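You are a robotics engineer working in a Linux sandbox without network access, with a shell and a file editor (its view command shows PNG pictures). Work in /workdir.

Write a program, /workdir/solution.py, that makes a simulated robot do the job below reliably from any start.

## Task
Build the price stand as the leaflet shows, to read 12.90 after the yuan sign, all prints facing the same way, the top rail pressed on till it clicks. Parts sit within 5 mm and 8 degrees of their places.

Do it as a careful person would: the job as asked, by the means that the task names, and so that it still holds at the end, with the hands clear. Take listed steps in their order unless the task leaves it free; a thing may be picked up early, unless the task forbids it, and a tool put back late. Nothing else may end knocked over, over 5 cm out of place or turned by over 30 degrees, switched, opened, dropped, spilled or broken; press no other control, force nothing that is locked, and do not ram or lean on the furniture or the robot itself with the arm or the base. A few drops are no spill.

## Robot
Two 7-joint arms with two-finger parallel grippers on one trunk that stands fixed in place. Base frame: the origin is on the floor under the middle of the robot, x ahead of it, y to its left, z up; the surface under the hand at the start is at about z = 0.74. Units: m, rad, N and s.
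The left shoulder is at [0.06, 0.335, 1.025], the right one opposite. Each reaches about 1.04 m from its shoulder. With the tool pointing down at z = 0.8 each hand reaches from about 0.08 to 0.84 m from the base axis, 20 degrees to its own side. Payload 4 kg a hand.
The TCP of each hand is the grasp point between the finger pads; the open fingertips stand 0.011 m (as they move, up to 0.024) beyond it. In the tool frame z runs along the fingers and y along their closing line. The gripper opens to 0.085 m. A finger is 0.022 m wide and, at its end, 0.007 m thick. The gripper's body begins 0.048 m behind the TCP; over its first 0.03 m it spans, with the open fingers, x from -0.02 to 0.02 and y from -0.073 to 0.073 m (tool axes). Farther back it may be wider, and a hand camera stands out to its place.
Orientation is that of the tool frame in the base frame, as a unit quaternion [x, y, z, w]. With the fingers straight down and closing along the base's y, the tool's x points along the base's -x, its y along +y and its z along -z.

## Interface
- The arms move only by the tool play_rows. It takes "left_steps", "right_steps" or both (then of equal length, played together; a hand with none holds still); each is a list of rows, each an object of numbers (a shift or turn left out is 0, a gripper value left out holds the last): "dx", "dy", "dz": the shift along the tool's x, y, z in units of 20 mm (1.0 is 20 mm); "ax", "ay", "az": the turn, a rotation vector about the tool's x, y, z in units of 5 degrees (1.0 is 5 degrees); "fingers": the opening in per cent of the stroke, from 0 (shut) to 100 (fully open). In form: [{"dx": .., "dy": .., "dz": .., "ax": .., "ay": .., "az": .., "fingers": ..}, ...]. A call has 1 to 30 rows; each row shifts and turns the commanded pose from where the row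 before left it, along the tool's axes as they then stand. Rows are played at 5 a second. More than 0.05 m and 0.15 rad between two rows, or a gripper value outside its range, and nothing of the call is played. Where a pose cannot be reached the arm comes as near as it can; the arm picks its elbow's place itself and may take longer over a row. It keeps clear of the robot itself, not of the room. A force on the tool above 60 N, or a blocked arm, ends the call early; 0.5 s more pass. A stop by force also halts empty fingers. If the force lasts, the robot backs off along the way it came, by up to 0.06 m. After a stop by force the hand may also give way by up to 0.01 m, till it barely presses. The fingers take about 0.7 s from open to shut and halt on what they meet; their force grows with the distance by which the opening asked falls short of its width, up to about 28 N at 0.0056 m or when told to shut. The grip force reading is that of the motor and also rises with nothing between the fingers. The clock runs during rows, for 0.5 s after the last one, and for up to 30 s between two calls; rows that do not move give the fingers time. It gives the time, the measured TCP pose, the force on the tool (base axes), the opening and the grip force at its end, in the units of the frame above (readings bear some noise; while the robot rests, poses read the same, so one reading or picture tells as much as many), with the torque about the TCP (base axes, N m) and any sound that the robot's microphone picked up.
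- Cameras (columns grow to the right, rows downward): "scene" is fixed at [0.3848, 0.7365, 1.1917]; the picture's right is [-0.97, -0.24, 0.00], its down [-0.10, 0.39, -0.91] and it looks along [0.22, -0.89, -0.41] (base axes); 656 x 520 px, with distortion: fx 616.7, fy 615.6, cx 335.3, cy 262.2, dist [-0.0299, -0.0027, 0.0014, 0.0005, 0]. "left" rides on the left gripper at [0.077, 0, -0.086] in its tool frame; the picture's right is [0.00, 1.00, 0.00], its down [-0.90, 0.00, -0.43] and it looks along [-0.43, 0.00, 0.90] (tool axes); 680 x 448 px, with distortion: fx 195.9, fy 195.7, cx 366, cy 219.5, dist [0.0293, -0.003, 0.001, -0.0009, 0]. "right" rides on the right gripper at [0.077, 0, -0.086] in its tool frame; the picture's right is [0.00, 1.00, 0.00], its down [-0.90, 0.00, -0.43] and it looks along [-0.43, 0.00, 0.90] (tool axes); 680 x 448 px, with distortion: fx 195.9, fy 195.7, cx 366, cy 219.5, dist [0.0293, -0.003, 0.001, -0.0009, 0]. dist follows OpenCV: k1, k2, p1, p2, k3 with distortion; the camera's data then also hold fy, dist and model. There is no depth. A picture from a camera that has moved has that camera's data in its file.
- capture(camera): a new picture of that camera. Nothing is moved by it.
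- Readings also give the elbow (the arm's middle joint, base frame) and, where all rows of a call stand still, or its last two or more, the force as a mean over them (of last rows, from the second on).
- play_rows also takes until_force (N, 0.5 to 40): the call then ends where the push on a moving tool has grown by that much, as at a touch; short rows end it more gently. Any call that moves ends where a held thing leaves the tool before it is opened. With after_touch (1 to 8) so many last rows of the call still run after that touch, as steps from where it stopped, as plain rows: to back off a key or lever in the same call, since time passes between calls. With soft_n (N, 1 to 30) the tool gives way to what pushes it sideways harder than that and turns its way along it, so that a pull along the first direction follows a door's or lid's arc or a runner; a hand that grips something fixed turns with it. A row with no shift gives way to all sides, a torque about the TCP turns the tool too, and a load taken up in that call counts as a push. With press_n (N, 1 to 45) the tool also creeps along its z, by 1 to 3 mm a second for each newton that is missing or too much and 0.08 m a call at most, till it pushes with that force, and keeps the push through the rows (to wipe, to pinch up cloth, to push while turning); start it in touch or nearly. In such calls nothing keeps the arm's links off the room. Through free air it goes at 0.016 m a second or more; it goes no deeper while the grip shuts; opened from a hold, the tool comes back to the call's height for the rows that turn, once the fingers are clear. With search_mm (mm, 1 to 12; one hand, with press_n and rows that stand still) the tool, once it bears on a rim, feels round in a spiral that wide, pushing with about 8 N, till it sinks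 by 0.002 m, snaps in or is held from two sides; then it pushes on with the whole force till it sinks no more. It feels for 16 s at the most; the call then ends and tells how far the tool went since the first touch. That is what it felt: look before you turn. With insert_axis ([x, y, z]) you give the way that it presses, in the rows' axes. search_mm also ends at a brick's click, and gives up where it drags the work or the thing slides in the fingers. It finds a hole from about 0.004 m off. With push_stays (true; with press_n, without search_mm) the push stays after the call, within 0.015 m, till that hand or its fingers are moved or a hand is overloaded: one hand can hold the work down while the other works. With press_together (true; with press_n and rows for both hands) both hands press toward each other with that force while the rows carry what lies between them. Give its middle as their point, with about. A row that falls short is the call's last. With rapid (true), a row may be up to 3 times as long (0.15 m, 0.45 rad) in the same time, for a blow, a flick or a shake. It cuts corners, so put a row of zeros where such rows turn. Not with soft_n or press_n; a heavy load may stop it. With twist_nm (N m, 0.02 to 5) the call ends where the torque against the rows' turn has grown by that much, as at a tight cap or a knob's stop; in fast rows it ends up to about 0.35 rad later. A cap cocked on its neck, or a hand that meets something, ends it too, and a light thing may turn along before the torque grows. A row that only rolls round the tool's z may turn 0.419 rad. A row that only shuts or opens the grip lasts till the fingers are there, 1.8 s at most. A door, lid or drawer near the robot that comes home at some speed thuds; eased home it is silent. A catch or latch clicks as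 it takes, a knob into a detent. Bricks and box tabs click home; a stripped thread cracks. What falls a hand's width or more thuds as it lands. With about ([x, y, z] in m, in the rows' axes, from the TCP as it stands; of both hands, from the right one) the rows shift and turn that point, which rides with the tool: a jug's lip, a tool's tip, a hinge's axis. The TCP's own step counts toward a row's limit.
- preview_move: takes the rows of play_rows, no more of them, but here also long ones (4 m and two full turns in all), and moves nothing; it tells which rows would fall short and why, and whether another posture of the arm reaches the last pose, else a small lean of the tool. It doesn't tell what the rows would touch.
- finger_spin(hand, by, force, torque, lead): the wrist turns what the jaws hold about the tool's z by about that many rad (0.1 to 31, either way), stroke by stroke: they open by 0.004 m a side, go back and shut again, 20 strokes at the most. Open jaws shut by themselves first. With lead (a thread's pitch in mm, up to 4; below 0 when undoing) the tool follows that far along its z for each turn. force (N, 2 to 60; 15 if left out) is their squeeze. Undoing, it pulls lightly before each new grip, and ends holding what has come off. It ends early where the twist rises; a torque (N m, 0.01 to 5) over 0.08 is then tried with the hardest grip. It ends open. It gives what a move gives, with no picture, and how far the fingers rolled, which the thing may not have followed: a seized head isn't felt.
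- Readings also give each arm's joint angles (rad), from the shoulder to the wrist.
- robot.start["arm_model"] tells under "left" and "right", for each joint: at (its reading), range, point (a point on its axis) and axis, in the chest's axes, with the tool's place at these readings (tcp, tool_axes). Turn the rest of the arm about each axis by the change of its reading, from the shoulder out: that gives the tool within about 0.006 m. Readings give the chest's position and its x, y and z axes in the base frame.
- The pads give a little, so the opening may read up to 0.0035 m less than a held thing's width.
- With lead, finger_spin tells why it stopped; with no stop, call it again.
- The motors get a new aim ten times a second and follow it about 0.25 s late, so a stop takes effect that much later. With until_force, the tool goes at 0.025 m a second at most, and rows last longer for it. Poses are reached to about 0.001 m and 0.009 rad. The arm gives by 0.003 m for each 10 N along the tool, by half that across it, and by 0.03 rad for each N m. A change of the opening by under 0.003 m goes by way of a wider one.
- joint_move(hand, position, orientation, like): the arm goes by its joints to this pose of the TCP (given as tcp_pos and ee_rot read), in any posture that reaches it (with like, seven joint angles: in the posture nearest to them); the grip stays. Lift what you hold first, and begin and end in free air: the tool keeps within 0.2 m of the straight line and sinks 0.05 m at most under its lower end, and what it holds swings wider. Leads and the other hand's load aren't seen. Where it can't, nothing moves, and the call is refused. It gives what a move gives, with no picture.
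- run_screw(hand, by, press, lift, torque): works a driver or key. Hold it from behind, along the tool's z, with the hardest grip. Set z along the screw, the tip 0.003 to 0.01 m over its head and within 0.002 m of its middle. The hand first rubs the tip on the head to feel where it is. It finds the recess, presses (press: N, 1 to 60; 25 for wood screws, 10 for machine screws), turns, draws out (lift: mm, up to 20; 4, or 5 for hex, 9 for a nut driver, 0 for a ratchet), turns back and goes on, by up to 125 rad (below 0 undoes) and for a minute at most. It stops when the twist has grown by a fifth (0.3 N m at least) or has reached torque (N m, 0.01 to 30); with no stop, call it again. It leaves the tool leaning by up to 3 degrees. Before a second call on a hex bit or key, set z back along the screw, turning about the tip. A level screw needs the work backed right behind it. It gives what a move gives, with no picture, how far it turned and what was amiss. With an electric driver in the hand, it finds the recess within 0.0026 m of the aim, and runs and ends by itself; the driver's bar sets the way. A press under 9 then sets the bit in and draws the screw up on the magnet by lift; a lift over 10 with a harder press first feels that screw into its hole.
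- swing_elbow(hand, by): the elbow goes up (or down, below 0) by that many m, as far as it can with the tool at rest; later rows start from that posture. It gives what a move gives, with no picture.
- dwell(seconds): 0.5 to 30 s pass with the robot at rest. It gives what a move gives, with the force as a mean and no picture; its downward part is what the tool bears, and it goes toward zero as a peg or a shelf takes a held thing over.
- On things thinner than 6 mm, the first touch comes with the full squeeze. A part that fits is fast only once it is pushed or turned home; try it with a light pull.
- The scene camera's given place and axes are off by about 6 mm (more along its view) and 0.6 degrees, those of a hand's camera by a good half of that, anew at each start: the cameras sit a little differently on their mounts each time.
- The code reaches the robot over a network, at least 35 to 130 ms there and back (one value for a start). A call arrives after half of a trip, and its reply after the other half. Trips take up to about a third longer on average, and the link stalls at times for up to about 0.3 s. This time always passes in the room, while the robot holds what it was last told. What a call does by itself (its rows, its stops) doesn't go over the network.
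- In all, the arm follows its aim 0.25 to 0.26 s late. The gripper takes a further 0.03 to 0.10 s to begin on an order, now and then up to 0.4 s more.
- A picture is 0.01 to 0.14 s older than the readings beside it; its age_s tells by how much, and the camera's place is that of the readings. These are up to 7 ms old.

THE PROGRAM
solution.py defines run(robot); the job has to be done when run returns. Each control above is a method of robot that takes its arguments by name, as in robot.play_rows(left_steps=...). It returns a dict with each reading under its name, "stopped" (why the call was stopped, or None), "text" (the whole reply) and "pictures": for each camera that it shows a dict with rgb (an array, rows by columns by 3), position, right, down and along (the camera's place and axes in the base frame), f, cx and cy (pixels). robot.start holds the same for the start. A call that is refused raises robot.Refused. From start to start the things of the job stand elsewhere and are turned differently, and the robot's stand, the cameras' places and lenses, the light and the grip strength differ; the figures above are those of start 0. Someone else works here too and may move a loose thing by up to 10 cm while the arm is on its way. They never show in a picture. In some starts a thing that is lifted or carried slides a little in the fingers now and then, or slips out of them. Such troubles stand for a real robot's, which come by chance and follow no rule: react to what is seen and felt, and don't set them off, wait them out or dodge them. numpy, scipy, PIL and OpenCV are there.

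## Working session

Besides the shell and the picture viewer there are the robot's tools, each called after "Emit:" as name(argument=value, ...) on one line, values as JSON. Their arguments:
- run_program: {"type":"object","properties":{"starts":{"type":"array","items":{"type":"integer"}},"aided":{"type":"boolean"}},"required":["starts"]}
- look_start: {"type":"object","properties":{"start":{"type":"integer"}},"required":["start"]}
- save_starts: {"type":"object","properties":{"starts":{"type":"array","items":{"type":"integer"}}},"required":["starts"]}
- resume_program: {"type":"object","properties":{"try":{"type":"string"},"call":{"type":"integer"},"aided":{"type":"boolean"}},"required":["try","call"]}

Start 0 reads:
clock: 0.0
left_tcp_pos: [0.5214, 0.1536, 1.0191]
left_ee_rot: [0.0, 1.0, 0.0, 0.0]
left_wrist_force: [0.6, 0.8, -0.3]
left_wrist_torque: [0.04, 0.0, 0.02]
left_gripper_width: 0.0853
left_finger_force: 0.1
left_joint angles: [-0.03, 0.553, -0.681, 1.323, 0.344, 1.384, 2.501]
left_elbow: [0.2741, 0.3434, 1.3851]
right_tcp_pos: [0.4856, -0.244, 1.0578]
right_ee_rot: [0.0, 1.0, 0.0, 0.001]
right_wrist_force: [0.1, -0.7, 0.4]
right_wrist_torque: [-0.01, -0.02, 0.02]
right_gripper_width: 0.0853
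right_finger_force: 0.1
right_joint angles: [-0.496, 0.527, -1.148, 1.433, 0.48, 1.484, 2.501]
right_elbow: [0.2394, -0.4353, 1.3919]
chest position: [-0.0001, 0.0001, 1.0247]
chest axes: [[1.0, 0.0004, 0.0], [-0.0004, 1.0, 0.0], [0.0, 0.0, 1.0]]
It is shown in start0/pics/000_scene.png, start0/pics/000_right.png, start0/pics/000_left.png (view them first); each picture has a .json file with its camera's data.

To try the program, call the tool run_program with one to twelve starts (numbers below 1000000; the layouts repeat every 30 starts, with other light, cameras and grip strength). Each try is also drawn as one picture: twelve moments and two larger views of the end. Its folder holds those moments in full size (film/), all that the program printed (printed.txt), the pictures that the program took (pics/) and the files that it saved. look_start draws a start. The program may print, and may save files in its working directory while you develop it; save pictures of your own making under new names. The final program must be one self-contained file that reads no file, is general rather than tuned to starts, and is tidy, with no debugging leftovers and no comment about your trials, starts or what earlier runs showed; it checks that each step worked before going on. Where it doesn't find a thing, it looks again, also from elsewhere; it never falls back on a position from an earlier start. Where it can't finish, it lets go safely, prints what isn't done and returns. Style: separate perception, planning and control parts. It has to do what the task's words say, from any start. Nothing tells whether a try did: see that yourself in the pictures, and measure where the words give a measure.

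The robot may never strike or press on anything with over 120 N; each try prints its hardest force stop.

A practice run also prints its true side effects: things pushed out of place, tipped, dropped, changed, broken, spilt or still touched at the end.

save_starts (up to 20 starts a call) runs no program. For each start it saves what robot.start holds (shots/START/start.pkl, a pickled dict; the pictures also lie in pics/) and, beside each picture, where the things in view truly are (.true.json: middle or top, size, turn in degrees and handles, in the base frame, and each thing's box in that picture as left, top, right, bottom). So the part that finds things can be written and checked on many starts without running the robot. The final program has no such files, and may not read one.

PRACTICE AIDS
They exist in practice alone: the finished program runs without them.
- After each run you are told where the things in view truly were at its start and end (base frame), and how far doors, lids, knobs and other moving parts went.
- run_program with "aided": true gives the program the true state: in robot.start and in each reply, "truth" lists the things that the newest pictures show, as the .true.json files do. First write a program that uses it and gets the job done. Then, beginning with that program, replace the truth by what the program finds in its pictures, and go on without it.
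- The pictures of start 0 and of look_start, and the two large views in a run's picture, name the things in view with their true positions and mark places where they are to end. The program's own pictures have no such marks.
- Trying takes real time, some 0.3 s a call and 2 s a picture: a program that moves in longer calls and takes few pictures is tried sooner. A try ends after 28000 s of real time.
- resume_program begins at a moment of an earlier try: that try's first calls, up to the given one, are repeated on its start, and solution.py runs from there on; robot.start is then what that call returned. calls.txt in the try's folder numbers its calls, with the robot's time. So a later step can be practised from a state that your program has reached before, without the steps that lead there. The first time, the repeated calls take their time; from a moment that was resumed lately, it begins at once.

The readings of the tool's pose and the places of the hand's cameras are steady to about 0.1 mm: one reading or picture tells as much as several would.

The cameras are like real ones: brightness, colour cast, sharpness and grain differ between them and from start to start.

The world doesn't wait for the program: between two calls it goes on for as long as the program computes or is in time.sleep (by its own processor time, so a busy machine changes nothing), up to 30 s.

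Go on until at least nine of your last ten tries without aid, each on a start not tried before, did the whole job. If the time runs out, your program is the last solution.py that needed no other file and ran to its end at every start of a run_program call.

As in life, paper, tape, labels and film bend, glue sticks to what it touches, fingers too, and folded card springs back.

```bash
cd /workdir; ls -laR . | head -50; cat start0/pics/*.json; nproc; python3 -c "import cv2, scipy, numpy; print(cv2.__version__, scipy.__version__, numpy.__version__)"; pip list 2>/dev/null
```

```text
.:
total 16
drwxr-xr-x  4 agent agent 4096 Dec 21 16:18 .
drwxr-xr-x 22 root  root  4096 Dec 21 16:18 ..
drwxr-xr-x  2 agent agent 4096 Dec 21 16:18 pics
drwxr-xr-x  3 agent agent 4096 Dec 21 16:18 start0

./pics:
total 8
drwxr-xr-x 2 agent agent 4096 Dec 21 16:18 .
drwxr-xr-x 4 agent agent 4096 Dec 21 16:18 ..

./start0:
total 12
drwxr-xr-x 3 agent agent 4096 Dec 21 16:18 .
drwxr-xr-x 4 agent agent 4096 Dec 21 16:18 ..
drwxr-xr-x 2 agent agent 4096 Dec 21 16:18 pics

./start0/pics:
total 1120
drwxr-xr-x 2 agent agent   4096 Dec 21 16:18 .
drwxr-xr-x 3 agent agent   4096 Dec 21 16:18 ..
-rw-r--r-- 1 agent agent    270 Jan  1  1970 000_left.json
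-rw-r--r-- 1 agent agent 357441 Jan  1  1970 000_left.png
-rw-r--r-- 1 agent agent    275 Jan  1  1970 000_right.json
-rw-r--r-- 1 agent agent 345143 Jan  1  1970 000_right.png
-rw-r--r-- 1 agent agent    274 Jan  1  1970 000_scene.json
-rw-r--r-- 1 agent agent 415877 Jan  1  1970 000_scene.png
{"position": [0.4458, 0.1538, 1.1058], "right": [-0.0013, 1.0, -0.0007], "down": [0.9028, 0.0015, 0.4299], "along": [0.4299, -0.0, -0.9028], "f": 195.9, "cx": 366.0, "cy": 219.5, "fy": 195.7, "dist": [0.0293, -0.003, 0.001, -0.0009, 0], "model": "radial", "age_s": 0.04}{"position": [0.4095, -0.2442, 1.1436], "right": [-0.0006, 1.0, -0.0004], "down": [0.9023, 0.0007, 0.4311], "along": [0.4311, -0.0001, -0.9023], "f": 195.9, "cx": 366.0, "cy": 219.5, "fy": 195.7, "dist": [0.0293, -0.003, 0.001, -0.0009, 0], "model": "radial", "age_s": 0.032}{"position": [0.3848, 0.7365, 1.1917], "right": [-0.97, -0.243, 0.0], "down": [-0.0986, 0.3936, -0.914], "along": [0.2221, -0.8866, -0.4058], "f": 616.7, "cx": 335.3, "cy": 262.2, "fy": 615.6, "dist": [-0.0299, -0.0027, 0.0014, 0.0005, 0], "model": "radial", "age_s": 0.039}2
4.12.0 1.16.1 2.3.5
```

View /workdir/start0/pics/000_scene.png

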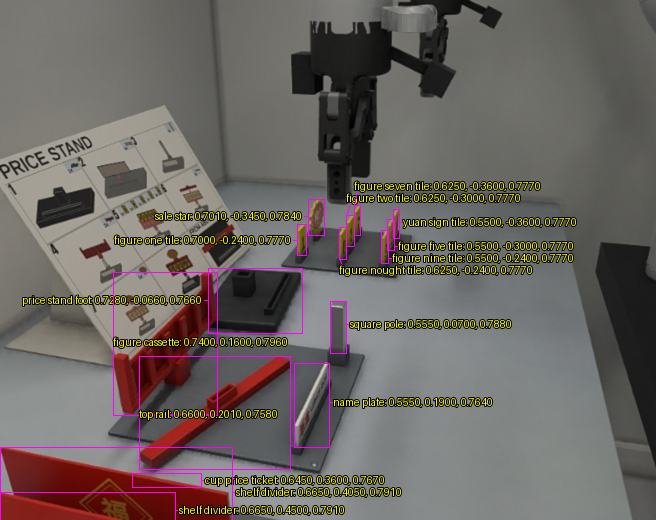

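View /workdir/start0/pics/000_right.png

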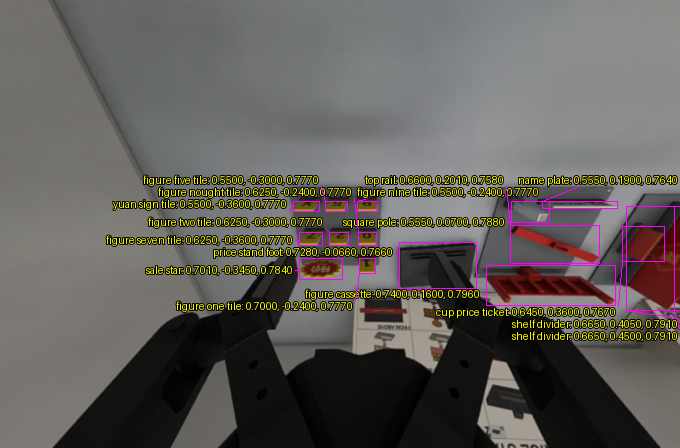

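View /workdir/start0/pics/000_left.png

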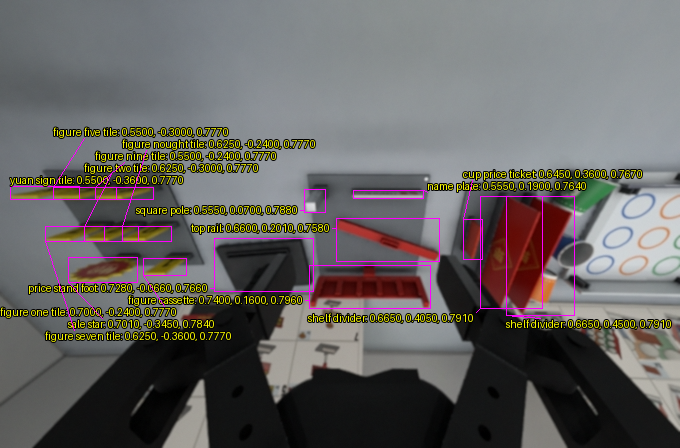

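Emit:
save_starts(starts=[0,1,2,3,4,5,6,7,8,9,10,11,12,13,14,15,16,17,18,19])

```text
shots/0: start.pkl, pics/000_scene.true.json, pics/000_right.true.json, pics/000_left.true.json
shots/1: start.pkl, pics/000_scene.true.json, pics/000_right.true.json, pics/000_left.true.json
shots/2: start.pkl, pics/000_scene.true.json, pics/000_right.true.json, pics/000_left.true.json
shots/3: start.pkl, pics/000_scene.true.json, pics/000_right.true.json, pics/000_left.true.json
shots/4: start.pkl, pics/000_scene.true.json, pics/000_right.true.json, pics/000_left.true.json
shots/5: start.pkl, pics/000_scene.true.json, pics/000_right.true.json, pics/000_left.true.json
shots/6: start.pkl, pics/000_scene.true.json, pics/000_right.true.json, pics/000_left.true.json
shots/7: start.pkl, pics/000_scene.true.json, pics/000_right.true.json, pics/000_left.true.json
shots/8: start.pkl, pics/000_scene.true.json, pics/000_right.true.json, pics/000_left.true.json
shots/9: start.pkl, pics/000_scene.true.json, pics/000_right.true.json, pics/000_left.true.json
shots/10: start.pkl, pics/000_scene.true.json, pics/000_right.true.json, pics/000_left.true.json
shots/11: start.pkl, pics/000_scene.true.json, pics/000_right.true.json, pics/000_left.true.json
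shots/12: start.pkl, pics/000_scene.true.json, pics/000_right.true.json, pics/000_left.true.json
shots/13: start.pkl, pics/000_scene.true.json, pics/000_right.true.json, pics/000_left.true.json
shots/14: start.pkl, pics/000_scene.true.json, pics/000_right.true.json, pics/000_left.true.json
shots/15: start.pkl, pics/000_scene.true.json, pics/000_right.true.json, pics/000_left.true.json
shots/16: start.pkl, pics/000_scene.true.json, pics/000_right.true.json, pics/000_left.true.json
shots/17: start.pkl, pics/000_scene.true.json, pics/000_right.true.json, pics/000_left.true.json
shots/18: start.pkl, pics/000_scene.true.json, pics/000_right.true.json, pics/000_left.true.json
shots/19: start.pkl, pics/000_scene.true.json, pics/000_right.true.json, pics/000_left.true.json
```

```bash
cd /workdir; ls -la shots/0 shots/0/pics; cat shots/0/pics/000_scene.true.json; echo; python3 -c "
import pickle
s=pickle.load(open('shots/0/start.pkl','rb'))
for k,v in s.items():
    if k=='pictures':
        for c,p in v.items(): print(c,{a:(b if a!='rgb' else b.shape) for a,b in p.items()})
    else: print(k,v)
"
```

```text
shots/0:
total 2804
drwxr-xr-x  3 agent agent    4096 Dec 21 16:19 .
drwxr-xr-x 22 agent agent    4096 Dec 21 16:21 ..
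drwxr-xr-x  2 agent agent    4096 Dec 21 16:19 pics
-rw-r--r--  1 agent agent 2856245 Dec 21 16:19 start.pkl

shots/0/pics:
total 1084
drwxr-xr-x 2 agent agent   4096 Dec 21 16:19 .
drwxr-xr-x 3 agent agent   4096 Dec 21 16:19 ..
-rw-r--r-- 1 agent agent    270 Jan  1  1970 000_left.json
-rw-r--r-- 1 agent agent 341335 Jan  1  1970 000_left.png
-rw-r--r-- 1 agent agent   2805 Jan  1  1970 000_left.true.json
-rw-r--r-- 1 agent agent    275 Jan  1  1970 000_right.json
-rw-r--r-- 1 agent agent 331455 Jan  1  1970 000_right.png
-rw-r--r-- 1 agent agent   2812 Jan  1  1970 000_right.true.json
-rw-r--r-- 1 agent agent    274 Jan  1  1970 000_scene.json
-rw-r--r-- 1 agent agent 401278 Jan  1  1970 000_scene.png
-rw-r--r-- 1 agent agent   2809 Jan  1  1970 000_scene.true.json
{"time_s": 0.0, "things": [{"name": "price stand foot", "centre": [0.728, -0.066, 0.766], "size": [0.18, 0.12, 0.052], "yaw": -85.0, "tilt": 0, "foot_top_z": [0.74, 0.792], "box": [208, 268, 302, 333]}, {"name": "square pole", "centre": [0.555, 0.07, 0.788], "size": [0.016, 0.016, 0.085], "yaw": -90.0, "tilt": 0, "foot_top_z": [0.746, 0.831], "box": [330, 301, 346, 353]}, {"name": "figure cassette", "centre": [0.74, 0.16, 0.796], "size": [0.217, 0.025, 0.099], "yaw": -90.0, "tilt": 0, "foot_top_z": [0.747, 0.846], "box": [113, 272, 217, 415]}, {"name": "yuan sign tile", "centre": [0.55, -0.36, 0.777], "size": [0.036, 0.005, 0.062], "yaw": -90.0, "tilt": 0, "foot_top_z": [0.746, 0.808], "box": [393, 209, 399, 238]}, {"name": "figure one tile", "centre": [0.7, -0.24, 0.777], "size": [0.036, 0.005, 0.062], "yaw": -90.0, "tilt": 0, "foot_top_z": [0.746, 0.808], "box": [297, 224, 306, 255]}, {"name": "figure two tile", "centre": [0.625, -0.3, 0.777], "size": [0.036, 0.005, 0.062], "yaw": -90.0, "tilt": 0, "foot_top_z":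 [0.746, 0.808], "box": [346, 215, 354, 246]}, {"name": "figure nine tile", "centre": [0.55, -0.24, 0.777], "size": [0.036, 0.005, 0.062], "yaw": -90.0, "tilt": 0, "foot_top_z": [0.746, 0.808], "box": [381, 230, 388, 263]}, {"name": "figure nought tile", "centre": [0.625, -0.24, 0.777], "size": [0.036, 0.005, 0.062], "yaw": -90.0, "tilt": 0, "foot_top_z": [0.746, 0.808], "box": [339, 227, 346, 259]}, {"name": "sale star", "centre": [0.701, -0.345, 0.784], "size": [0.1, 0.004, 0.076], "yaw": -90.0, "tilt": 1, "foot_top_z": [0.746, 0.822], "box": [308, 199, 324, 235]}, {"name": "name plate", "centre": [0.555, 0.19, 0.764], "size": [0.12, 0.004, 0.036], "yaw": -90.0, "tilt": 0, "foot_top_z": [0.746, 0.782], "box": [294, 363, 329, 447]}, {"name": "top rail", "centre": [0.66, 0.201, 0.758], "size": [0.224, 0.02, 0.024], "yaw": 69.0, "tilt": 0, "foot_top_z": [0.746, 0.77], "box": [139, 356, 290, 469]}, {"name": "figure five tile", "centre": [0.55, -0.3, 0.777], "size": [0.036, 0.005, 0.062], "yaw": -90.0, "tilt": 0, "foot_top_z": [0.746, 0.808], "box": [387, 219, 394, 250]}, {"name": "figure seven tile", "centre": [0.625, -0.36, 0.777], "size": [0.036, 0.005, 0.062], "yaw": -90.0, "tilt": 0, "foot_top_z": [0.746, 0.808], "box": [354, 205, 360, 235]}, {"name": "cup price ticket", "centre": [0.645, 0.36, 0.767], "size": [0.07, 0.004, 0.042], "yaw": -180.0, "tilt": 0, "foot_top_z": [0.746, 0.788], "box": [132, 473, 201, 487]}, {"name": "shelf divider", "centre": [0.665, 0.405, 0.791], "size": [0.21, 0.003, 0.09], "yaw": 0.0, "tilt": 0, "foot_top_z": [0.746, 0.836], "box": [0, 447, 232, 532]}, {"name": "shelf divider", "centre": [0.665, 0.45, 0.791], "size": [0.21, 0.003, 0.09], "yaw": 0.0, "tilt": 0, "foot_top_z": [0.746, 0.836], "box": [-2, 492, 175, 531]}]}
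stopped None
text clock: 0.0
left_tcp_pos: [0.5214, 0.1536, 1.0191]
left_ee_rot: [0.0, 1.0, 0.0, 0.0]
left_wrist_force: [0.6, 0.8, -0.3]
left_wrist_torque: [0.04, 0.0, 0.02]
left_gripper_width: 0.0853
left_finger_force: 0.1
left_joint angles: [-0.03, 0.553, -0.681, 1.323, 0.344, 1.384, 2.501]
left_elbow: [0.2741, 0.3434, 1.3851]
right_tcp_pos: [0.4856, -0.244, 1.0578]
right_ee_rot: [0.0, 1.0, 0.0, 0.001]
right_wrist_force: [0.1, -0.7, 0.4]
right_wrist_torque: [-0.01, -0.02, 0.02]
right_gripper_width: 0.0853
right_finger_force: 0.1
right_joint angles: [-0.496, 0.527, -1.148, 1.433, 0.48, 1.484, 2.501]
right_elbow: [0.2394, -0.4353, 1.3919]
chest position: [-0.0001, 0.0001, 1.0247]
chest axes: [[1.0, 0.0004, 0.0], [-0.0004, 1.0, 0.0], [0.0, 0.0, 1.0]]
clock 0.0
left_tcp_pos [0.5214, 0.1536, 1.0191]
left_ee_rot [0.0, 1.0, 0.0, 0.0]
left_wrist_force [0.6, 0.8, -0.3]
left_wrist_torque [0.04, 0.0, 0.02]
left_gripper_width 0.0853
left_finger_force 0.1
left_joint angles [-0.03, 0.553, -0.681, 1.323, 0.344, 1.384, 2.501]
left_elbow [0.2741, 0.3434, 1.3851]
right_tcp_pos [0.4856, -0.244, 1.0578]
right_ee_rot [0.0, 1.0, 0.0, 0.001]
right_wrist_force [0.1, -0.7, 0.4]
right_wrist_torque [-0.01, -0.02, 0.02]
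right_gripper_width 0.0853
right_finger_force 0.1
right_joint angles [-0.496, 0.527, -1.148, 1.433, 0.48, 1.484, 2.501]
right_elbow [0.2394, -0.4353, 1.3919]
chest position [-0.0001, 0.0001, 1.0247]
chest axes [[1.0, 0.0004, 0.0], [-0.0004, 1.0, 0.0], [0.0, 0.0, 1.0]]
scene {'position': array([0.3848, 0.7365, 1.1917]), 'right': array([-0.97 , -0.243,  0.   ]), 'down': array([-0.0986,  0.3936, -0.914 ]), 'along': array([ 0.2221, -0.8866, -0.4058]), 'f': 616.7, 'cx': 335.3, 'cy': 262.2, 'fy': 615.6, 'dist': array([-0.0299, -0.0027,  0.0014,  0.0005,  0.    ]), 'model': 'radial', 'age_s': 0.039, 'rgb': (520, 656, 3)}
right {'position': array([ 0.4095, -0.2442,  1.1436]), 'right': array([-6.e-04,  1.e+00, -4.e-04]), 'down': array([9.023e-01, 7.000e-04, 4.311e-01]), 'along': array([ 4.311e-01, -1.000e-04, -9.023e-01]), 'f': 195.9, 'cx': 366.0, 'cy': 219.5, 'fy': 195.7, 'dist': array([ 0.0293, -0.003 ,  0.001 , -0.0009,  0.    ]), 'model': 'radial', 'age_s': 0.032, 'rgb': (448, 680, 3)}
left {'position': array([0.4458, 0.1538, 1.1058]), 'right': array([-1.3e-03,  1.0e+00, -7.0e-04]), 'down': array([0.9028, 0.0015, 0.4299]), 'along': array([ 0.4299, -0.    , -0.9028]), 'f': 195.9, 'cx': 366.0, 'cy': 219.5, 'fy': 195.7, 'dist': array([ 0.0293, -0.003 ,  0.001 , -0.0009,  0.    ]), 'model': 'radial', 'age_s': 0.04, 'rgb': (448, 680, 3)}
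arm_model {'left': {'at': [-0.02985, 0.55257, -0.6812, 1.32279, 0.34313, 1.38335, 2.50053], 'range': [[-3.05433, 3.05433], [-2.19911, 2.19911], [-3.05433, 3.05433], [0.03491, 2.53073], [-3.05433, 3.05433], [-2.04204, 2.04204], [-3.05433, 3.05433]], 'point': [[0.06, 0.33, -0.1284], [0.0598, 0.3354, 0.0], [0.17, 0.345, 0.1791], [0.2772, 0.3433, 0.3602], [0.4381, 0.2158, 0.3235], [0.5214, 0.1535, 0.3038], [0.5213, 0.1533, 0.1363]], 'axis': [[0.0, 0.0, -1.0], [-0.0298, 0.9996, 0.0], [0.5247, 0.0156, 0.8511], [0.5126, 0.7924, -0.3306], [0.7877, -0.5873, -0.1863], [0.5977, 0.8017, 0.0], [0.0002, -0.0001, -1.0]], 'slides': [False, False, False, False, False, False, False], 'tcp': [0.5213, 0.1533, -0.0057], 'tool_axes': [[-1.0, -0.0004, -0.0002], [-0.0004, 1.0, -0.0001], [0.0002, -0.0001, -1.0]]}, 'right': {'at': [-0.49585, 0.52709, -1.1486, 1.43379, 0.47927, 1.48336, 2.50088], 'range': [[-3.05433, 3.05433], [-2.19911, 2.19911], [-3.05433, 3.05433], [0.03491, 2.53073], [-3.05433, 3.05433], [-2.04204, 2.04204], [-3.05433, 3.05433]], 'point': [[0.06, -0.33, -0.1284], [0.0574, -0.3347, 0.0], [0.1475, -0.3907, 0.1818], [0.2374, -0.4364, 0.3666], [0.4007, -0.3076, 0.3516], [0.4853, -0.2444, 0.3425], [0.4854, -0.2442, 0.175]], 'axis': [[0.0, 0.0, 1.0], [0.4758, 0.8795, 0.0], [-0.4424, 0.2393, -0.8643], [-0.4985, 0.7355, 0.4588], [-0.799, -0.5952, 0.0861], [-0.5974, 0.8019, -0.0006], [-0.0014, -0.0003, 1.0]], 'slides': [False, False, False, False, False, False, False], 'tcp': [0.4856, -0.2442, 0.033], 'tool_axes': [[-1.0, 0.0003, -0.0014], [0.0003, 1.0, 0.0003], [0.0014, 0.0003, -1.0]]}}
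```

Emit:
save_starts(starts=[20,21,22,23,24,25,26,27,28,29])

```text
shots/20: start.pkl, pics/000_scene.true.json, pics/000_right.true.json, pics/000_left.true.json
shots/21: start.pkl, pics/000_scene.true.json, pics/000_right.true.json, pics/000_left.true.json
shots/22: start.pkl, pics/000_scene.true.json, pics/000_right.true.json, pics/000_left.true.json
shots/23: start.pkl, pics/000_scene.true.json, pics/000_right.true.json, pics/000_left.true.json
shots/24: start.pkl, pics/000_scene.true.json, pics/000_right.true.json, pics/000_left.true.json
shots/25: start.pkl, pics/000_scene.true.json, pics/000_right.true.json, pics/000_left.true.json
shots/26: start.pkl, pics/000_scene.true.json, pics/000_right.true.json, pics/000_left.true.json
shots/27: start.pkl, pics/000_scene.true.json, pics/000_right.true.json, pics/000_left.true.json
shots/28: start.pkl, pics/000_scene.true.json, pics/000_right.true.json, pics/000_left.true.json
shots/29: start.pkl, pics/000_scene.true.json, pics/000_right.true.json, pics/000_left.true.json
```

```bash
cd /workdir; mkdir -p v; cat > dump.py <<'E'
import json,glob,pickle,numpy as np
from PIL import Image
for s in range(30):
    T={}
    for c in ['scene','left','right']:
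        for t in json.load(open(f'shots/{s}/pics/000_{c}.true.json'))['things']:
            T[t['name']+('' if t['name']!='shelf divider' else str(t['centre']))]=t
    st=pickle.load(open(f'shots/{s}/start.pkl','rb'))
    print('---',s,st['left_tcp_pos'],st['right_tcp_pos'],st['chest position'],st['chest axes'][0],st['scene']['position'],st['left']['f'],st['left']['rgb'].shape,st['scene']['f'],st['scene']['rgb'].shape)
    if s<8:
      for n,t in T.items(): print('  ',n,t['centre'],t['yaw'],t['tilt'])
    else: print('  ',[(n.split()[1][:4],t['centre'][:2],t['yaw']) for n,t in T.items() if n in('price stand foot','square pole','figure cassette','top rail','name plate','sale star')])
E
python3 dump.py
python3 -c "
from PIL import Image
for k in range(3):
  W=Image.new('RGB',(656*3,520*2))
  for i in range(6):
    im=Image.open(f'shots/{k*6+i}/pics/000_scene.png'); W.paste(im,(656*(i%3),520*(i//3)))
  W.save(f'v/sc{k}.png')
im=Image.open('shots/0/pics/000_scene.png').crop((0,90,420,480)).resize((1680,1560),Image.LANCZOS); im.save('v/a.png')
"
```

```text
Traceback (most recent call last):
  File "/workdir/dump.py", line 9, in <module>
    print('---',s,st['left_tcp_pos'],st['right_tcp_pos'],st['chest position'],st['chest axes'][0],st['scene']['position'],st['left']['f'],st['left']['rgb'].shape,st['scene']['f'],st['scene']['rgb'].shape)
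                                                                                                  ~~^^^^^^^^^
KeyError: 'scene'
```

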